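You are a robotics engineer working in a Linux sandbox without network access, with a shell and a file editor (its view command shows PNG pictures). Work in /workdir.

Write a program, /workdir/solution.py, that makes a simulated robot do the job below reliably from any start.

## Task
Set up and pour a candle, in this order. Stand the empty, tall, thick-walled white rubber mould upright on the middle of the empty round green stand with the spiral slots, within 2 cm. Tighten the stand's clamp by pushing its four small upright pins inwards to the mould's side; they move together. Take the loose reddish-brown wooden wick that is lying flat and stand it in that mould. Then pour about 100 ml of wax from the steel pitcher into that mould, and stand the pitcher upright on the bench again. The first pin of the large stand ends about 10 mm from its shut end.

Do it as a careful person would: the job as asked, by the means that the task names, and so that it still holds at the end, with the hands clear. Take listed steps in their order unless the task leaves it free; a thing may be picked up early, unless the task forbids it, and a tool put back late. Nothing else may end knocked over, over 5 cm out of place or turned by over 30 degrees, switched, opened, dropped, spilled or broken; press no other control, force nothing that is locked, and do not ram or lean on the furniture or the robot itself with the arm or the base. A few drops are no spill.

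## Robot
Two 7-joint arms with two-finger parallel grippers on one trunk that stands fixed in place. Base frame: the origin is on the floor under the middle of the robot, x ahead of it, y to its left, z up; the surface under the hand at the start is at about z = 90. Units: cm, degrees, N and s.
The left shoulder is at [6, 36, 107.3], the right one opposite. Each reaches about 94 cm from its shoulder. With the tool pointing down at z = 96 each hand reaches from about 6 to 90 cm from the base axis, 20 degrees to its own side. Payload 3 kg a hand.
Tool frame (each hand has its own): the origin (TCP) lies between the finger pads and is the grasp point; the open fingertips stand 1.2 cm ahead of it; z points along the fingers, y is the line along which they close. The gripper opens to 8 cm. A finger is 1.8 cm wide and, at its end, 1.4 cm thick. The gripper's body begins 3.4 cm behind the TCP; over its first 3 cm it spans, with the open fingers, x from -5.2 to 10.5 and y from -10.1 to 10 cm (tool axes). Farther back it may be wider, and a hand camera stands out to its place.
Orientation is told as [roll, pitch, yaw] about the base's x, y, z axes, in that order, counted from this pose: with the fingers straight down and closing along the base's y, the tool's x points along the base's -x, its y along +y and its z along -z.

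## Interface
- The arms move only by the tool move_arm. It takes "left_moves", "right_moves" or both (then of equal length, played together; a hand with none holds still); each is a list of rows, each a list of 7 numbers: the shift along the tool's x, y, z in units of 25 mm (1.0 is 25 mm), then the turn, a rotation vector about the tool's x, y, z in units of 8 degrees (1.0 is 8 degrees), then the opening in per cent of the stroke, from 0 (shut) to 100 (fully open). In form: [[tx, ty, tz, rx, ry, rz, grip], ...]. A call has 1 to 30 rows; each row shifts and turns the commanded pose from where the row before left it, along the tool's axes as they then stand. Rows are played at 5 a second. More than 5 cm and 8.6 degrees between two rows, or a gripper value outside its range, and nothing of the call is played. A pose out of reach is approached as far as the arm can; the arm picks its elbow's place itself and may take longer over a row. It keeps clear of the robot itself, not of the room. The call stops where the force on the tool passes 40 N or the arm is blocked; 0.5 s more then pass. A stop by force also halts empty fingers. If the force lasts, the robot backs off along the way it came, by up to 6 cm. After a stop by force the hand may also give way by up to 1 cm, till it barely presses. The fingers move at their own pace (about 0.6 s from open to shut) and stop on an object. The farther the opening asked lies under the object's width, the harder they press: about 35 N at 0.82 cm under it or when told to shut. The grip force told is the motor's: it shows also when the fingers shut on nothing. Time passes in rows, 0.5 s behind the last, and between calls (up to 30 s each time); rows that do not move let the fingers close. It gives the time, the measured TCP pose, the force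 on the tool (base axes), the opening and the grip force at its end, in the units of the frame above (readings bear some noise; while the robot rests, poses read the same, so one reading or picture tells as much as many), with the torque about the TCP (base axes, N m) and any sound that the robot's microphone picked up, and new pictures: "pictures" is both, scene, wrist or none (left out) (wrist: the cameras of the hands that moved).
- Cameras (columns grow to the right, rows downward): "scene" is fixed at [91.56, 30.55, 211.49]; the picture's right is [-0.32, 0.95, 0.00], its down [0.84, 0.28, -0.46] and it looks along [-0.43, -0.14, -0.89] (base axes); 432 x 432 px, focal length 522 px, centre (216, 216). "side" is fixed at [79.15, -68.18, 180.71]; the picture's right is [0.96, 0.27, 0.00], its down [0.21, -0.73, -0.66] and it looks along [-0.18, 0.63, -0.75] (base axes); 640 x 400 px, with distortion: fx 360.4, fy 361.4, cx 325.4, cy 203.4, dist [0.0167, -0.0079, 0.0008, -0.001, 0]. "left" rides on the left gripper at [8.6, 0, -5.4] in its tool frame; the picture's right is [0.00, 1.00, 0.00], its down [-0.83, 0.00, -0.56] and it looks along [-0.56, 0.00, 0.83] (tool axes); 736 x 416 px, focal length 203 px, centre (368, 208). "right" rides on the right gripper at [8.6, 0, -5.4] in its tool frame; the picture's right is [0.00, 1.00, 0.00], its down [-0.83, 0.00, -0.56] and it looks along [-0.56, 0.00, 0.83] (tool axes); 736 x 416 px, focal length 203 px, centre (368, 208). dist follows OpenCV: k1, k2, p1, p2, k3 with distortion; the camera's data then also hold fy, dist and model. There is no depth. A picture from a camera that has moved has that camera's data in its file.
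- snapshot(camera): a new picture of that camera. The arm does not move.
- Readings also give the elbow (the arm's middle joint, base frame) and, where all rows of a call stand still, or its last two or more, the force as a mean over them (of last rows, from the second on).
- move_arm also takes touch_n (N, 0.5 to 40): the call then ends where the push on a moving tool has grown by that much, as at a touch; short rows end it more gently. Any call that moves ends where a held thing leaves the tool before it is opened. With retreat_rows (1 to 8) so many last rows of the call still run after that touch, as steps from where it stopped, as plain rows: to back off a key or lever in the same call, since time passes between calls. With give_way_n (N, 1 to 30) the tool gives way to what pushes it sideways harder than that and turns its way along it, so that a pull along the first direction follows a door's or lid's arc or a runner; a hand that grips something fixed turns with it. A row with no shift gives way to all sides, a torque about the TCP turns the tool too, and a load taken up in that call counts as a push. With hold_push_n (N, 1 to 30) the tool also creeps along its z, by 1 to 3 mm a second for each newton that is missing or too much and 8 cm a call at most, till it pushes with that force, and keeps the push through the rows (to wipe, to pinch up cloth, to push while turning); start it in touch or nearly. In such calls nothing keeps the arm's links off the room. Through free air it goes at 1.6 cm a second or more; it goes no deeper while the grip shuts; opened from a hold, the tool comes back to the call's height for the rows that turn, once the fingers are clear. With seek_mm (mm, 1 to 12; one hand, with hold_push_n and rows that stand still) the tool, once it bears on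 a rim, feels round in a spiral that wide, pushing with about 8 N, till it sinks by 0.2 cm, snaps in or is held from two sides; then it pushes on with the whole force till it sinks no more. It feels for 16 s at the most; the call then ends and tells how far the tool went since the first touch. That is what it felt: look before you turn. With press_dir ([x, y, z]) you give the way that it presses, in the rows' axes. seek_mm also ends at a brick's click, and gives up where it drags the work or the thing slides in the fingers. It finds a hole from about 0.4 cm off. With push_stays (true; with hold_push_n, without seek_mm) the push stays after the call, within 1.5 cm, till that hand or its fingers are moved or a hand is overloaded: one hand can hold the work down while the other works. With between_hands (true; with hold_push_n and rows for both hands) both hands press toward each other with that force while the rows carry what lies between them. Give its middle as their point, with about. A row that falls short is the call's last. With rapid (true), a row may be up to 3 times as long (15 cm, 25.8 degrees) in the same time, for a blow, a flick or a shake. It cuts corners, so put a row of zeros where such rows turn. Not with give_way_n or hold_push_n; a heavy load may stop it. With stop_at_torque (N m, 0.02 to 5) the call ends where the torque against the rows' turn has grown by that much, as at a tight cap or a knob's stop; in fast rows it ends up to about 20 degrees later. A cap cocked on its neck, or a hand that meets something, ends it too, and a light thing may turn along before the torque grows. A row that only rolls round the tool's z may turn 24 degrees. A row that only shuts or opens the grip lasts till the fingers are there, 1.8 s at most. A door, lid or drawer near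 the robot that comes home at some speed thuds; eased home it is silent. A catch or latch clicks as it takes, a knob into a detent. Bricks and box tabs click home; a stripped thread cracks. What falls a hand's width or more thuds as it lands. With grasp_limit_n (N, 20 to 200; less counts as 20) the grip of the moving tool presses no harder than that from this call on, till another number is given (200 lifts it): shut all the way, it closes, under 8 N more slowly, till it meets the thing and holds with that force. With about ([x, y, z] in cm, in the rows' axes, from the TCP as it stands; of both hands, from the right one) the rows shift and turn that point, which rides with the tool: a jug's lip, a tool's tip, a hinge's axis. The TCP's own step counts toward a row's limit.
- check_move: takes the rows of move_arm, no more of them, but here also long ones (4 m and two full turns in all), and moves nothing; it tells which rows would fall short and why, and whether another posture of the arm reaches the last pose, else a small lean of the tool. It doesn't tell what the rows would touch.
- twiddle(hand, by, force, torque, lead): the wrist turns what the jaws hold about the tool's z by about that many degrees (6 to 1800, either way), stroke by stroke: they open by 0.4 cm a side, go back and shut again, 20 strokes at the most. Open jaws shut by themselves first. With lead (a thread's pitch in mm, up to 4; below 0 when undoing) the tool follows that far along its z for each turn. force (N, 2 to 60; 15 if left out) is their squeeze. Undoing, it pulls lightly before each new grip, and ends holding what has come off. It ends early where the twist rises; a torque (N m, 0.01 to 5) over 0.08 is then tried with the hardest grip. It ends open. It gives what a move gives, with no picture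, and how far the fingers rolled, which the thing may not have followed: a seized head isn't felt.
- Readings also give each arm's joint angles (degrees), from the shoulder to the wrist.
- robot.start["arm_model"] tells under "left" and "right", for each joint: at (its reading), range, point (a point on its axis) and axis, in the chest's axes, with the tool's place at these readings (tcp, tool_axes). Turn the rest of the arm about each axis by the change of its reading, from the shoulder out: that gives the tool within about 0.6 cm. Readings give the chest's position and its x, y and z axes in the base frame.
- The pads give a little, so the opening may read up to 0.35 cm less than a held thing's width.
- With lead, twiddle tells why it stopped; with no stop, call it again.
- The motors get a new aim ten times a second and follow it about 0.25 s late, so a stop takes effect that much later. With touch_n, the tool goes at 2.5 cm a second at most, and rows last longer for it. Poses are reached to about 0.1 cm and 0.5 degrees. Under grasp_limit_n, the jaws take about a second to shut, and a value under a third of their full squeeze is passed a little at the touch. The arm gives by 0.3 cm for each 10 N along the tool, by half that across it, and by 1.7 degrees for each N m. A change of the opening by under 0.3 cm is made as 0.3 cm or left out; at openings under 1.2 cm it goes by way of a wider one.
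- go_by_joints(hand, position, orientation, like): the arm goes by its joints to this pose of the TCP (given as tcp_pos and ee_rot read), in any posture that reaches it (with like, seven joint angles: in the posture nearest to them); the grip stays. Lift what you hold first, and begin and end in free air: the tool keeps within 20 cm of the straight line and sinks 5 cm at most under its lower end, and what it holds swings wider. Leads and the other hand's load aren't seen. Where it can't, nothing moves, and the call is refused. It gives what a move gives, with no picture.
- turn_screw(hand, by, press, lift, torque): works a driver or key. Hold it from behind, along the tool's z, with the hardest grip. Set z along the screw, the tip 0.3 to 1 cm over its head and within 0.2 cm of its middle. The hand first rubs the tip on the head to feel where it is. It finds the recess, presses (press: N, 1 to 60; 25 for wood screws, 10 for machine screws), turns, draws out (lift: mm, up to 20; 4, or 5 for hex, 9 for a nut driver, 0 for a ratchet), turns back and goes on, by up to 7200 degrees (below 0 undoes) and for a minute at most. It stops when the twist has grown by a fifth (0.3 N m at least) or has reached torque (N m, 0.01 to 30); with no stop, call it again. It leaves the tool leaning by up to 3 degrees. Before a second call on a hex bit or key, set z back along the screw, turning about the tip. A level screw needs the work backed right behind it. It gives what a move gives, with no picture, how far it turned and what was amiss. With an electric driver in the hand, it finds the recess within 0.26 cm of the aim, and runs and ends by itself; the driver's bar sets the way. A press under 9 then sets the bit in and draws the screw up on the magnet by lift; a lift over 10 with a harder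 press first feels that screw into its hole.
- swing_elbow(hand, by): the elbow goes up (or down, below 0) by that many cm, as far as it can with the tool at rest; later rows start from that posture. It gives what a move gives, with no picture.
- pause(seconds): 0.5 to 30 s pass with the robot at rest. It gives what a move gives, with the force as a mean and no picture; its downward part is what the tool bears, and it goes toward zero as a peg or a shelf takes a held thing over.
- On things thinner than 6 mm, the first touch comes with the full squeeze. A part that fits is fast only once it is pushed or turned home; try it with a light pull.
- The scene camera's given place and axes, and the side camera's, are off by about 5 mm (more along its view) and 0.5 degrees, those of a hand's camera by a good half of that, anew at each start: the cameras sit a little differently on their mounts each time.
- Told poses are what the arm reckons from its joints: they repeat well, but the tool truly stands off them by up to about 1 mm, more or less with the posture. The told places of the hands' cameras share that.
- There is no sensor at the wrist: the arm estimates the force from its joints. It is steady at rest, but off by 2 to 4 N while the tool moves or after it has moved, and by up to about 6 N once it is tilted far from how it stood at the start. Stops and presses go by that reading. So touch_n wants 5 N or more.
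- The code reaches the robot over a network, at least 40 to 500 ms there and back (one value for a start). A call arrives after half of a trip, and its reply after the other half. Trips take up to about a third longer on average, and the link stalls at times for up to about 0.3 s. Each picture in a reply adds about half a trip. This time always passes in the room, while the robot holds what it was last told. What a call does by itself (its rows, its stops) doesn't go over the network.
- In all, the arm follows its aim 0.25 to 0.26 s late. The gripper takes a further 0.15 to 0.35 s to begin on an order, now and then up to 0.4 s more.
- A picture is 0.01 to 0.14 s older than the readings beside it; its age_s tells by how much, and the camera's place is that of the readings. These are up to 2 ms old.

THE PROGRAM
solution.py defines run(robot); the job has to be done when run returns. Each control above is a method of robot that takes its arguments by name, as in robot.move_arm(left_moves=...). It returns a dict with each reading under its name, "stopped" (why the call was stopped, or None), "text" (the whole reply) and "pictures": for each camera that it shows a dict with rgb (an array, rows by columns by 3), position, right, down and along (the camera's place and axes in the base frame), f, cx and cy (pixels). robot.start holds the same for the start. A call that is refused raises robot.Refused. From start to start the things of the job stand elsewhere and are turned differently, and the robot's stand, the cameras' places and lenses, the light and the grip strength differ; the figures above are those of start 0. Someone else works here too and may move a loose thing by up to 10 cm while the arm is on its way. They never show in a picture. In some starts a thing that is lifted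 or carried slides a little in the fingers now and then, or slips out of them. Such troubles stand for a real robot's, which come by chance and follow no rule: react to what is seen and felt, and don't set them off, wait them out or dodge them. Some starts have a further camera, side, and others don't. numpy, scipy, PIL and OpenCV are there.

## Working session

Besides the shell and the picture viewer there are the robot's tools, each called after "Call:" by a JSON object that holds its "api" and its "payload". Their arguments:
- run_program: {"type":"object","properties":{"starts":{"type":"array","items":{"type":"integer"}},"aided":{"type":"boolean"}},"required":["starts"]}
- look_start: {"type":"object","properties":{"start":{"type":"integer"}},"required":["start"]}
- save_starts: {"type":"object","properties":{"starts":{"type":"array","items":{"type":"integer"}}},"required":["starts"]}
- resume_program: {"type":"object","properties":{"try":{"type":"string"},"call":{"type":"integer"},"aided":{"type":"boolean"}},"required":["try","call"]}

Start 0 reads:
time: 0.0
left_tcp_pos: [54.43, 30.4, 122.09]
left_ee_rot: [0.0, 0.0, 0.0]
left_force: [0.0, 0.0, 0.0]
left_moment: [0.0, 0.0, 0.0]
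left_grip_width: 7.99
left_gripper_force: 0.0
left_joint angles: [2.2, -13.4, 3.9, 111.3, 0.9, 82.0, 5.8]
left_elbow: [6.7, 35.42, 139.89]
right_tcp_pos: [50.13, -12.5, 126.57]
right_ee_rot: [0.0, 0.0, -0.1]
right_force: [0.0, 0.0, 0.0]
right_moment: [0.0, 0.0, 0.0]
right_grip_width: 7.99
right_gripper_force: 0.0
right_joint angles: [20.2, -10.1, 7.0, 101.3, 1.2, 88.8, 27.1]
right_elbow: [8.0, -34.19, 139.79]
chest position: [0.0, -0.0, 107.3]
chest axes: [[1.0, -0.0002, 0.0], [0.0002, 1.0, 0.0], [0.0, 0.0, 1.0]]
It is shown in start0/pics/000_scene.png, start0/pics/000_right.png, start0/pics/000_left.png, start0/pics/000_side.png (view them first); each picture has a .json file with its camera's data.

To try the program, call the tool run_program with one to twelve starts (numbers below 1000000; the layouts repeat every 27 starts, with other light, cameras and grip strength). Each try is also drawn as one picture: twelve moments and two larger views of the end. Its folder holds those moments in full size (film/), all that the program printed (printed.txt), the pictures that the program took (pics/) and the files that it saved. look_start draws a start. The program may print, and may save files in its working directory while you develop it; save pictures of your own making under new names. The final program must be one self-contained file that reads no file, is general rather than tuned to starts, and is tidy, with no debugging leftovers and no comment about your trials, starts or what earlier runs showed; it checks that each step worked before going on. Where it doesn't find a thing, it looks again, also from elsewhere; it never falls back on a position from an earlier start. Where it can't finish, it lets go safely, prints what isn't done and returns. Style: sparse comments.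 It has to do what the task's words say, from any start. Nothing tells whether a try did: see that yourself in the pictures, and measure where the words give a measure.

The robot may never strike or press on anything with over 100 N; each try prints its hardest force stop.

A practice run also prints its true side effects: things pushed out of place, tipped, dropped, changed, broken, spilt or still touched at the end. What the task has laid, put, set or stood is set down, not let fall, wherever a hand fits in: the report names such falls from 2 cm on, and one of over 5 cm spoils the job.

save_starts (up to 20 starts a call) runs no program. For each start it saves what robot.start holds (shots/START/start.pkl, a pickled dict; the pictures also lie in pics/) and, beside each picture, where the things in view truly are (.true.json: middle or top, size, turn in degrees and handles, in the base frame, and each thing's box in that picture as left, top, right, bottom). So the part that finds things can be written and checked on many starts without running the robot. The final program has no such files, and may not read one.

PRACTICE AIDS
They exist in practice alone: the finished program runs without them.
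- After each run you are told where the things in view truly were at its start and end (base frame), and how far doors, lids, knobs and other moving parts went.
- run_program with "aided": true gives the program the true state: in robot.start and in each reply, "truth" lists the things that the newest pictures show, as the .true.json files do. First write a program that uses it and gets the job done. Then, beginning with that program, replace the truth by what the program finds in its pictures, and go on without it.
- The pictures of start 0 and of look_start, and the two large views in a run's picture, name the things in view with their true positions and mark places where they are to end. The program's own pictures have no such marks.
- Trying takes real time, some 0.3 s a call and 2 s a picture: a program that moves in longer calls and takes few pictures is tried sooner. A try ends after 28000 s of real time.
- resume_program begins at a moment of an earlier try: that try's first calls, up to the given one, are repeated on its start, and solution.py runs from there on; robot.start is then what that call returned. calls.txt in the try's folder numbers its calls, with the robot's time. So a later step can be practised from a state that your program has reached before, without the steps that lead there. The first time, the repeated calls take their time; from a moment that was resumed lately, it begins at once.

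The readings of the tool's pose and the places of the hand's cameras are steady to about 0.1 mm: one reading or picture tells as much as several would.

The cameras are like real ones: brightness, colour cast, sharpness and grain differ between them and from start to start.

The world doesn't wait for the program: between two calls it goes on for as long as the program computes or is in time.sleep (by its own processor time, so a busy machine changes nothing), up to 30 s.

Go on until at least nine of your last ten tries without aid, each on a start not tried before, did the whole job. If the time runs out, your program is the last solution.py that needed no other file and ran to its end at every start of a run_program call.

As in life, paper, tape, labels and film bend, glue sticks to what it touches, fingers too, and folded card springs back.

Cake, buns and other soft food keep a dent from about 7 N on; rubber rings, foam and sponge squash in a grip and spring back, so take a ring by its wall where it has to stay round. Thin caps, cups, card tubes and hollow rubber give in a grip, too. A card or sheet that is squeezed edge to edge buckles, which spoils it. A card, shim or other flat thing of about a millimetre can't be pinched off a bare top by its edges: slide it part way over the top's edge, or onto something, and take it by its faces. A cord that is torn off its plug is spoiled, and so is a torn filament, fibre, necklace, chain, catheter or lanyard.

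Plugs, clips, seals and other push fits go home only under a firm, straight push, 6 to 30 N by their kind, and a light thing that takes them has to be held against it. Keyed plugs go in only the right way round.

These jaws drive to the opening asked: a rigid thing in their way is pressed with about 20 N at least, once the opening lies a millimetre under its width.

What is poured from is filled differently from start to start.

```bash
cd /workdir; ls -laR . | head -50; cat start0/pics/*.json; nproc; python3 -V
```

```text
.:
total 16
drwxr-xr-x  4 agent agent 4096 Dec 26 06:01 .
drwxr-xr-x 22 root  root  4096 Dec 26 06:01 ..
drwxr-xr-x  2 agent agent 4096 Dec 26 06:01 pics
drwxr-xr-x  3 agent agent 4096 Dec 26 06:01 start0

./pics:
total 8
drwxr-xr-x 2 agent agent 4096 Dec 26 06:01 .
drwxr-xr-x 4 agent agent 4096 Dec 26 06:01 ..

./start0:
total 12
drwxr-xr-x 3 agent agent 4096 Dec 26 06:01 .
drwxr-xr-x 4 agent agent 4096 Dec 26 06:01 ..
drwxr-xr-x 2 agent agent 4096 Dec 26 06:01 pics

./start0/pics:
total 1492
drwxr-xr-x 2 agent agent   4096 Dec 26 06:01 .
drwxr-xr-x 3 agent agent   4096 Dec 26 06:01 ..
-rw-r--r-- 1 agent agent    194 Jan  1  1970 000_left.json
-rw-r--r-- 1 agent agent 444293 Jan  1  1970 000_left.png
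-rw-r--r-- 1 agent agent    194 Jan  1  1970 000_right.json
-rw-r--r-- 1 agent agent 397191 Jan  1  1970 000_right.png
-rw-r--r-- 1 agent agent    195 Jan  1  1970 000_scene.json
-rw-r--r-- 1 agent agent 290483 Jan  1  1970 000_scene.png
-rw-r--r-- 1 agent agent    274 Jan  1  1970 000_side.json
-rw-r--r-- 1 agent agent 366311 Jan  1  1970 000_side.png
{"position": [45.72, 30.54, 127.44], "right": [0.0002, 1.0, -0.0005], "down": [0.8271, 0.0001, 0.5619], "along": [0.5619, -0.0006, -0.8271], "f": 203.0, "cx": 368.0, "cy": 208.0, "age_s": 0.079}{"position": [41.41, -12.5, 132.01], "right": [0.0008, 1.0, -0.0007], "down": [0.8274, -0.0003, 0.5617], "along": [0.5617, -0.001, -0.8274], "f": 203.0, "cx": 368.0, "cy": 208.0, "age_s": 0.079}{"position": [91.56, 30.55, 211.49], "right": [-0.3154, 0.949, 0.0], "down": [0.8441, 0.2806, -0.4568], "along": [-0.4335, -0.1441, -0.8896], "f": 522.3, "cx": 216.0, "cy": 216.0, "age_s": 0.078}{"position": [79.15, -68.18, 180.71], "right": [0.9618, 0.2739, 0.0], "down": [0.2067, -0.7258, -0.6562], "along": [-0.1797, 0.6311, -0.7546], "f": 360.4, "cx": 325.4, "cy": 203.4, "fy": 361.4, "dist": [0.0167, -0.0079, 0.0008, -0.001, 0], "model": "radial", "age_s": 0.077}2
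Python 3.13.15
```

View /workdir/start0/pics/000_scene.png

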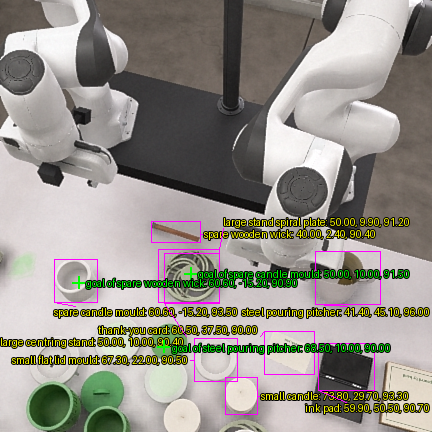

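View /workdir/start0/pics/000_right.png

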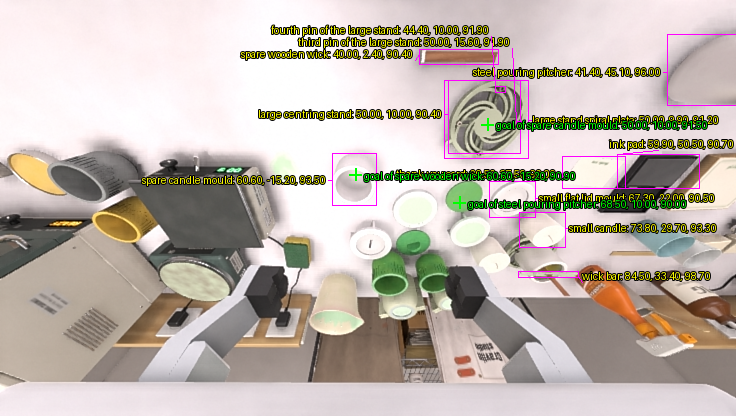

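View /workdir/start0/pics/000_left.png

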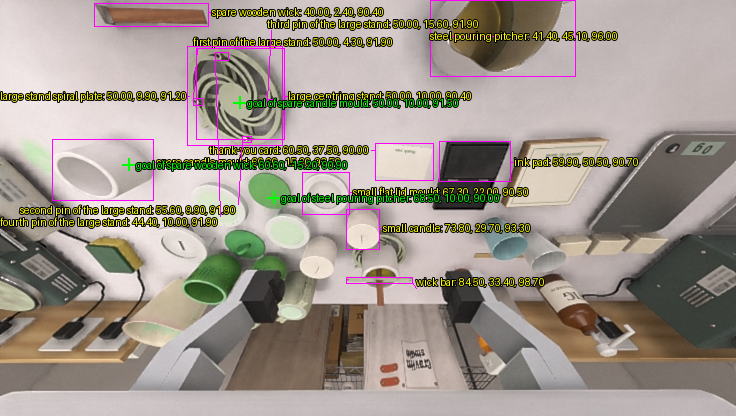

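View /workdir/start0/pics/000_side.png

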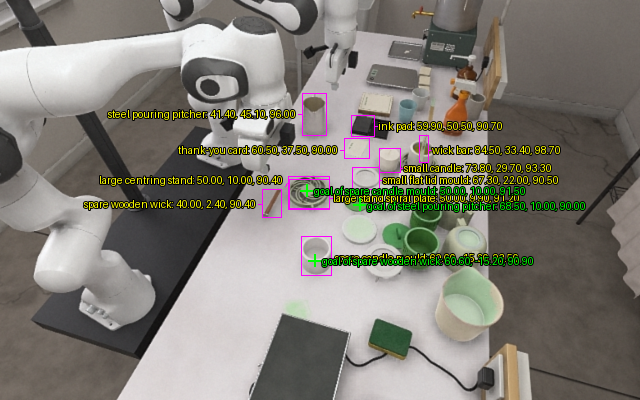

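Call:
{"api": "save_starts", "payload": {"starts": [0,1,2,3,4,5,6,7,8,9,10,11,12,13,14,15,16,17,18,19]}}

```text
shots/0: start.pkl, pics/000_scene.true.json, pics/000_right.true.json, pics/000_left.true.json, pics/000_side.true.json
shots/1: start.pkl, pics/000_scene.true.json, pics/000_right.true.json, pics/000_left.true.json, pics/000_side.true.json
shots/2: start.pkl, pics/000_scene.true.json, pics/000_right.true.json, pics/000_left.true.json, pics/000_side.true.json
shots/3: start.pkl, pics/000_scene.true.json, pics/000_right.true.json, pics/000_left.true.json, pics/000_side.true.json
shots/4: start.pkl, pics/000_scene.true.json, pics/000_right.true.json, pics/000_left.true.json, pics/000_side.true.json
shots/5: start.pkl, pics/000_scene.true.json, pics/000_right.true.json, pics/000_left.true.json, pics/000_side.true.json
shots/6: start.pkl, pics/000_scene.true.json, pics/000_right.true.json, pics/000_left.true.json, pics/000_side.true.json
shots/7: start.pkl, pics/000_scene.true.json, pics/000_right.true.json, pics/000_left.true.json, pics/000_side.true.json
shots/8: start.pkl, pics/000_scene.true.json, pics/000_right.true.json, pics/000_left.true.json, pics/000_side.true.json
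shots/9: start.pkl, pics/000_scene.true.json, pics/000_right.true.json, pics/000_left.true.json, pics/000_side.true.json
shots/10: start.pkl, pics/000_scene.true.json, pics/000_right.true.json, pics/000_left.true.json, pics/000_side.true.json
shots/11: start.pkl, pics/000_scene.true.json, pics/000_right.true.json, pics/000_left.true.json, pics/000_side.true.json
shots/12: start.pkl, pics/000_scene.true.json, pics/000_right.true.json, pics/000_left.true.json, pics/000_side.true.json
shots/13: start.pkl, pics/000_scene.true.json, pics/000_right.true.json, pics/000_left.true.json, pics/000_side.true.json
shots/14: start.pkl, pics/000_scene.true.json, pics/000_right.true.json, pics/000_left.true.json, pics/000_side.true.json
shots/15: start.pkl, pics/000_scene.true.json, pics/000_right.true.json, pics/000_left.true.json, pics/000_side.true.json
shots/16: start.pkl, pics/000_scene.true.json, pics/000_right.true.json, pics/000_left.true.json, pics/000_side.true.json
shots/17: start.pkl, pics/000_scene.true.json, pics/000_right.true.json, pics/000_left.true.json, pics/000_side.true.json
shots/18: start.pkl, pics/000_scene.true.json, pics/000_right.true.json, pics/000_left.true.json, pics/000_side.true.json
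shots/19: start.pkl, pics/000_scene.true.json, pics/000_right.true.json, pics/000_left.true.json, pics/000_side.true.json
```

```bash
cd /workdir; ls shots/0 shots/0/pics; for c in scene left; do python3 -c "
import json
d=json.load(open('shots/0/pics/000_$c.true.json'))
print(type(d))
for k in (d if isinstance(d,list) else d.items()): print(k)
"; done; python3 -c "
import pickle
d=pickle.load(open('shots/0/start.pkl','rb'))
for k,v in d.items():
    if k=='pictures':
        for c,p in v.items(): print(c,{a:(b.shape if a=='rgb' else b) for a,b in p.items()})
    else: print(k,v)
"
```

```text
shots/0:
pics
start.pkl

shots/0/pics:
000_left.json
000_left.png
000_left.true.json
000_right.json
000_right.png
000_right.true.json
000_scene.json
000_scene.png
000_scene.true.json
000_side.json
000_side.png
000_side.true.json
<class 'dict'>
('time_s', 0.0)
('things', [{'name': 'spare candle mould', 'centre': [60.6, -15.2, 93.5], 'size': [8.6, 8.6, 7.0], 'yaw': 174.0, 'tilt': 0, 'foot_top_z': [90.0, 97.0], 'box': [54, 259, 97, 302]}, {'name': 'large centring stand', 'top': [50.0, 10.0, 91.5], 'size': [6.6, 6.6], 'yaw': -95.0}, {'name': 'first pin of the large stand', 'centre': [50.0, 4.3, 91.9], 'moves': 'slides', 'axis': [0.01, 1.0, 0.0], 'now': -0.5, 'shut_open': [-0.6, 1.9]}, {'name': 'spare wooden wick', 'centre': [40.0, 2.4, 90.4], 'size': [1.9, 1.5, 12.7], 'yaw': 0.0, 'tilt': 93, 'foot_top_z': [89.3, 91.5], 'box': [151, 221, 200, 242]}, {'name': 'steel pouring pitcher', 'centre': [41.4, 45.1, 96.0], 'size': [14.3, 9.4, 12.0], 'yaw': -75.0, 'tilt': 0, 'foot_top_z': [90.0, 102.0], 'handles': [[39.7, 51.5, 97.5]], 'box': [315, 251, 380, 304]}, {'name': 'bench casting area', 'top': [68.5, 10.0, 90.0], 'size': [80.0, 77.0], 'yaw': -90.0}, {'name': 'thank-you card', 'centre': [60.5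, 37.5, 90.0], 'size': [10.0, 6.5, 0.0], 'yaw': -96.0, 'tilt': 0, 'foot_top_z': [90.0, 90.0], 'box': [264, 331, 314, 374]}, {'name': 'third pin of the large stand', 'centre': [50.0, 15.6, 91.9], 'moves': 'slides', 'axis': [-0.01, -1.0, 0.0], 'now': -0.5, 'shut_open': [-0.6, 1.9]}, {'name': 'small candle', 'centre': [73.8, 29.7, 93.3], 'size': [6.8, 6.8, 6.6], 'yaw': 10.0, 'tilt': 0, 'foot_top_z': [90.0, 96.6], 'box': [225, 377, 257, 414]}, {'name': 'small flat lid mould', 'centre': [67.3, 22.0, 90.5], 'size': [9.7, 9.7, 1.1], 'yaw': -90.0, 'tilt': 0, 'foot_top_z': [90.0, 91.1], 'box': [194, 338, 237, 381]}, {'name': 'second pin of the large stand', 'centre': [55.6, 9.9, 91.9], 'moves': 'slides', 'axis': [-1.0, 0.01, 0.0], 'now': -0.5, 'shut_open': [-0.6, 1.9]}, {'name': 'large stand spiral plate', 'centre': [50.0, 9.9, 91.2], 'handles': [[53.6, 3.4, 91.2]], 'moves': 'turns', 'axis': [0.0, 0.0, 1.0], 'pivot': [50.0, 10.0, 90.0], 'now': -14.0, 'shut_open': [-14.0, 51.0], 'box': [158, 249, 219, 302]}, {'name': 'ink pad', 'centre': [59.9, 50.5, 90.7], 'size': [11.0, 7.2, 1.4], 'yaw': -90.0, 'tilt': 0, 'foot_top_z': [90.0, 91.4], 'box': [318, 343, 374, 390]}, {'name': 'fourth pin of the large stand', 'centre': [44.4, 10.0, 91.9], 'moves': 'slides', 'axis': [1.0, -0.01, 0.0], 'now': -0.5, 'shut_open': [-0.6, 1.9]}, {'name': 'large centring stand', 'centre': [50.0, 10.0, 90.4], 'size': [13.7, 13.7, 0.8], 'yaw': -90.0, 'tilt': 0, 'foot_top_z': [90.0, 90.8], 'box': [164, 253, 219, 303]}, {'name': 'wick bar', 'centre': [84.5, 33.4, 98.7], 'size': [14.6, 1.3, 0.4], 'yaw': -91.0, 'tilt': 0, 'foot_top_z': [98.5, 98.9]}])
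<class 'dict'>
('time_s', 0.0)
('things', [{'name': 'spare candle mould', 'centre': [60.6, -15.2, 93.5], 'size': [8.6, 8.6, 7.0], 'yaw': 174.0, 'tilt': 0, 'foot_top_z': [90.0, 97.0], 'box': [52, 139, 153, 200]}, {'name': 'large centring stand', 'top': [50.0, 10.0, 91.5], 'size': [6.6, 6.6], 'yaw': -95.0}, {'name': 'first pin of the large stand', 'centre': [50.0, 4.3, 91.9], 'moves': 'slides', 'axis': [0.01, 1.0, 0.0], 'now': -0.5, 'shut_open': [-0.6, 1.9], 'box': [193, 98, 202, 105]}, {'name': 'spare wooden wick', 'centre': [40.0, 2.4, 90.4], 'size': [1.9, 1.5, 12.7], 'yaw': 0.0, 'tilt': 93, 'foot_top_z': [89.3, 91.5], 'box': [94, 3, 208, 26]}, {'name': 'steel pouring pitcher', 'centre': [41.4, 45.1, 96.0], 'size': [14.3, 9.4, 12.0], 'yaw': -75.0, 'tilt': 0, 'foot_top_z': [90.0, 102.0], 'handles': [[39.7, 51.5, 97.5]], 'box': [430, 0, 575, 76]}, {'name': 'bench casting area', 'top': [68.5, 10.0, 90.0], 'size': [80.0, 77.0], 'yaw': -90.0}, {'name': 'thank-you card', 'centre': [60.5, 37.5, 90.0], 'size': [10.0, 6.5, 0.0], 'yaw': -96.0, 'tilt': 0, 'foot_top_z': [90.0, 90.0], 'box': [375, 143, 433, 180]}, {'name': 'third pin of the large stand', 'centre': [50.0, 15.6, 91.9], 'moves': 'slides', 'axis': [-0.01, -1.0, 0.0], 'now': -0.5, 'shut_open': [-0.6, 1.9], 'box': [267, 99, 275, 106]}, {'name': 'small candle', 'centre': [73.8, 29.7, 93.3], 'size': [6.8, 6.8, 6.6], 'yaw': 10.0, 'tilt': 0, 'foot_top_z': [90.0, 96.6], 'box': [346, 209, 379, 249]}, {'name': 'small flat lid mould', 'centre': [67.3, 22.0, 90.5], 'size': [9.7, 9.7, 1.1], 'yaw': -90.0, 'tilt': 0, 'foot_top_z': [90.0, 91.1], 'box': [302, 172, 349, 214]}, {'name': 'second pin of the large stand', 'centre': [55.6, 9.9, 91.9], 'moves': 'slides', 'axis': [-1.0, 0.01, 0.0], 'now': -0.5, 'shut_open': [-0.6, 1.9], 'box':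 [242, 136, 251, 142]}, {'name': 'large stand spiral plate', 'centre': [50.0, 9.9, 91.2], 'handles': [[53.6, 3.4, 91.2]], 'moves': 'turns', 'axis': [0.0, 0.0, 1.0], 'pivot': [50.0, 10.0, 90.0], 'now': -14.0, 'shut_open': [-14.0, 51.0], 'box': [187, 46, 282, 145]}, {'name': 'ink pad', 'centre': [59.9, 50.5, 90.7], 'size': [11.0, 7.2, 1.4], 'yaw': -90.0, 'tilt': 0, 'foot_top_z': [90.0, 91.4], 'box': [439, 141, 510, 181]}, {'name': 'fourth pin of the large stand', 'centre': [44.4, 10.0, 91.9], 'moves': 'slides', 'axis': [1.0, -0.01, 0.0], 'now': -0.5, 'shut_open': [-0.6, 1.9], 'box': [215, 52, 228, 60]}, {'name': 'large centring stand', 'centre': [50.0, 10.0, 90.4], 'size': [13.7, 13.7, 0.8], 'yaw': -90.0, 'tilt': 0, 'foot_top_z': [90.0, 90.8], 'box': [196, 48, 284, 139]}, {'name': 'wick bar', 'centre': [84.5, 33.4, 98.7], 'size': [14.6, 1.3, 0.4], 'yaw': -91.0, 'tilt': 0, 'foot_top_z': [98.5, 98.9], 'box': [346, 277, 412, 283]}])
stopped None
text time: 0.0
left_tcp_pos: [54.43, 30.4, 122.09]
left_ee_rot: [0.0, 0.0, 0.0]
left_force: [0.0, 0.0, 0.0]
left_moment: [0.0, 0.0, 0.0]
left_grip_width: 7.99
left_gripper_force: 0.0
left_joint angles: [2.2, -13.4, 3.9, 111.3, 0.9, 82.0, 5.8]
left_elbow: [6.7, 35.42, 139.89]
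right_tcp_pos: [50.13, -12.5, 126.57]
right_ee_rot: [0.0, 0.0, -0.1]
right_force: [0.0, 0.0, 0.0]
right_moment: [0.0, 0.0, 0.0]
right_grip_width: 7.99
right_gripper_force: 0.0
right_joint angles: [20.2, -10.1, 7.0, 101.3, 1.2, 88.8, 27.1]
right_elbow: [8.0, -34.19, 139.79]
chest position: [0.0, -0.0, 107.3]
chest axes: [[1.0, -0.0002, 0.0], [0.0002, 1.0, 0.0], [0.0, 0.0, 1.0]]
time 0.0
left_tcp_pos [54.43, 30.4, 122.09]
left_ee_rot [0.0, 0.0, 0.0]
left_force [0.0, 0.0, 0.0]
left_moment [0.0, 0.0, 0.0]
left_grip_width 7.99
left_gripper_force 0.0
left_joint angles [2.2, -13.4, 3.9, 111.3, 0.9, 82.0, 5.8]
left_elbow [6.7, 35.42, 139.89]
right_tcp_pos [50.13, -12.5, 126.57]
right_ee_rot [0.0, 0.0, -0.1]
right_force [0.0, 0.0, 0.0]
right_moment [0.0, 0.0, 0.0]
right_grip_width 7.99
right_gripper_force 0.0
right_joint angles [20.2, -10.1, 7.0, 101.3, 1.2, 88.8, 27.1]
right_elbow [8.0, -34.19, 139.79]
chest position [0.0, -0.0, 107.3]
chest axes [[1.0, -0.0002, 0.0], [0.0002, 1.0, 0.0], [0.0, 0.0, 1.0]]
scene {'position': array([ 91.56,  30.55, 211.49]), 'right': array([-0.3154,  0.949 ,  0.    ]), 'down': array([ 0.8441,  0.2806, -0.4568]), 'along': array([-0.4335, -0.1441, -0.8896]), 'f': 522.3, 'cx': 216.0, 'cy': 216.0, 'age_s': 0.078, 'rgb': (432, 432, 3)}
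right {'position': array([ 41.41, -12.5 , 132.01]), 'right': array([ 8.e-04,  1.e+00, -7.e-04]), 'down': array([ 8.274e-01, -3.000e-04,  5.617e-01]), 'along': array([ 0.5617, -0.001 , -0.8274]), 'f': 203.0, 'cx': 368.0, 'cy': 208.0, 'age_s': 0.079, 'rgb': (416, 736, 3)}
left {'position': array([ 45.72,  30.54, 127.44]), 'right': array([ 2.e-04,  1.e+00, -5.e-04]), 'down': array([8.271e-01, 1.000e-04, 5.619e-01]), 'along': array([ 5.619e-01, -6.000e-04, -8.271e-01]), 'f': 203.0, 'cx': 368.0, 'cy': 208.0, 'age_s': 0.079, 'rgb': (416, 736, 3)}
side {'position': array([ 79.15, -68.18, 180.71]), 'right': array([0.9618, 0.2739, 0.    ]), 'down': array([ 0.2067, -0.7258, -0.6562]), 'along': array([-0.1797,  0.6311, -0.7546]), 'f': 360.4, 'cx': 325.4, 'cy': 203.4, 'fy': 361.4, 'dist': array([ 0.0167, -0.0079,  0.0008, -0.001 ,  0.    ]), 'model': 'radial', 'age_s': 0.077, 'rgb': (400, 640, 3)}
arm_model {'left': {'at': [2.17, -13.38, 3.88, 111.33, 0.92, 81.97, 5.81], 'range': [[-164.0, 164.0], [-99.0, 99.0], [-164.0, 164.0], [6.0, 174.0], [-164.0, 164.0], [-33.0, 179.0], [-209.0, 119.0]], 'point': [[6.0, 36.0, 0.0], [6.0, 36.0, 0.0], [-1.31, 36.28, 30.74], [6.67, 35.42, 32.65], [45.63, 31.31, 35.48], [45.63, 31.31, 35.48], [54.4, 30.42, 24.79]], 'axis': [[0.0, 0.0, -1.0], [0.0379, 0.9993, 0.0], [0.2312, -0.0088, -0.9729], [0.1036, 0.9945, 0.0157], [-0.9852, 0.1005, 0.1389], [0.1014, 0.9948, -0.0002], [-0.0008, 0.0003, 1.0]], 'slides': [False, False, False, False, False, False, False], 'tcp': [54.4, 30.41, 14.79], 'tool_axes': [[-1.0, 0.0002, -0.0008], [0.0002, 1.0, -0.0003], [0.0008, -0.0003, -1.0]]}, 'right': {'at': [20.2, -10.1, 7.01, 101.26, 1.18, 88.75, 27.12], 'range': [[-164.0, 164.0], [-99.0, 99.0], [-164.0, 164.0], [6.0, 174.0], [-164.0, 164.0], [-33.0, 179.0], [-209.0,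 119.0]], 'point': [[6.0, -36.0, 0.0], [6.0, -36.0, 0.0], [0.8, -37.91, 31.11], [8.02, -34.18, 32.55], [42.28, -16.47, 39.96], [42.28, -16.47, 39.96], [50.12, -12.47, 29.26]], 'axis': [[0.0, 0.0, 1.0], [-0.3453, 0.9385, 0.0], [-0.1645, -0.0605, 0.9845], [-0.4555, 0.89, -0.0214], [0.8902, 0.4551, -0.0216], [-0.4552, 0.8904, -0.0009], [0.0005, -0.0007, -1.0]], 'slides': [False, False, False, False, False, False, False], 'tcp': [50.13, -12.48, 19.26], 'tool_axes': [[-1.0, 0.0008, -0.0005], [0.0008, 1.0, -0.0007], [0.0005, -0.0007, -1.0]]}}
```

Call:
{"api": "save_starts", "payload": {"starts": [20,21,22,23,24,25,26,27,28,29,30,31,32,33,34,35,36,37,38,39]}}

```text
shots/20: start.pkl, pics/000_scene.true.json, pics/000_right.true.json, pics/000_left.true.json, pics/000_side.true.json
shots/21: start.pkl, pics/000_scene.true.json, pics/000_right.true.json, pics/000_left.true.json, pics/000_side.true.json
shots/22: start.pkl, pics/000_scene.true.json, pics/000_right.true.json, pics/000_left.true.json, pics/000_side.true.json
shots/23: start.pkl, pics/000_scene.true.json, pics/000_right.true.json, pics/000_left.true.json, pics/000_side.true.json
shots/24: start.pkl, pics/000_scene.true.json, pics/000_right.true.json, pics/000_left.true.json, pics/000_side.true.json
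shots/25: start.pkl, pics/000_scene.true.json, pics/000_right.true.json, pics/000_left.true.json, pics/000_side.true.json
shots/26: start.pkl, pics/000_scene.true.json, pics/000_right.true.json, pics/000_left.true.json, pics/000_side.true.json
shots/27: start.pkl, pics/000_scene.true.json, pics/000_right.true.json, pics/000_left.true.json, pics/000_side.true.json
shots/28: start.pkl, pics/000_scene.true.json, pics/000_right.true.json, pics/000_left.true.json, pics/000_side.true.json
shots/29: start.pkl, pics/000_scene.true.json, pics/000_right.true.json, pics/000_left.true.json, pics/000_side.true.json
shots/30: start.pkl, pics/000_scene.true.json, pics/000_right.true.json, pics/000_left.true.json, pics/000_side.true.json
shots/31: start.pkl, pics/000_scene.true.json, pics/000_right.true.json, pics/000_left.true.json, pics/000_side.true.json
shots/32: start.pkl, pics/000_scene.true.json, pics/000_right.true.json, pics/000_left.true.json, pics/000_side.true.json
shots/33: start.pkl, pics/000_scene.true.json, pics/000_right.true.json, pics/000_left.true.json, pics/000_side.true.json
shots/34: start.pkl, pics/000_scene.true.json, pics/000_right.true.json, pics/000_left.true.json, pics/000_side.true.json
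shots/35: start.pkl, pics/000_scene.true.json, pics/000_right.true.json, pics/000_left.true.json, pics/000_side.true.json
shots/36: start.pkl, pics/000_scene.true.json, pics/000_right.true.json, pics/000_left.true.json, pics/000_side.true.json
shots/37: start.pkl, pics/000_scene.true.json, pics/000_right.true.json, pics/000_left.true.json, pics/000_side.true.json
shots/38: start.pkl, pics/000_scene.true.json, pics/000_right.true.json, pics/000_left.true.json, pics/000_side.true.json
shots/39: start.pkl, pics/000_scene.true.json, pics/000_right.true.json, pics/000_left.true.json, pics/000_side.true.json
```

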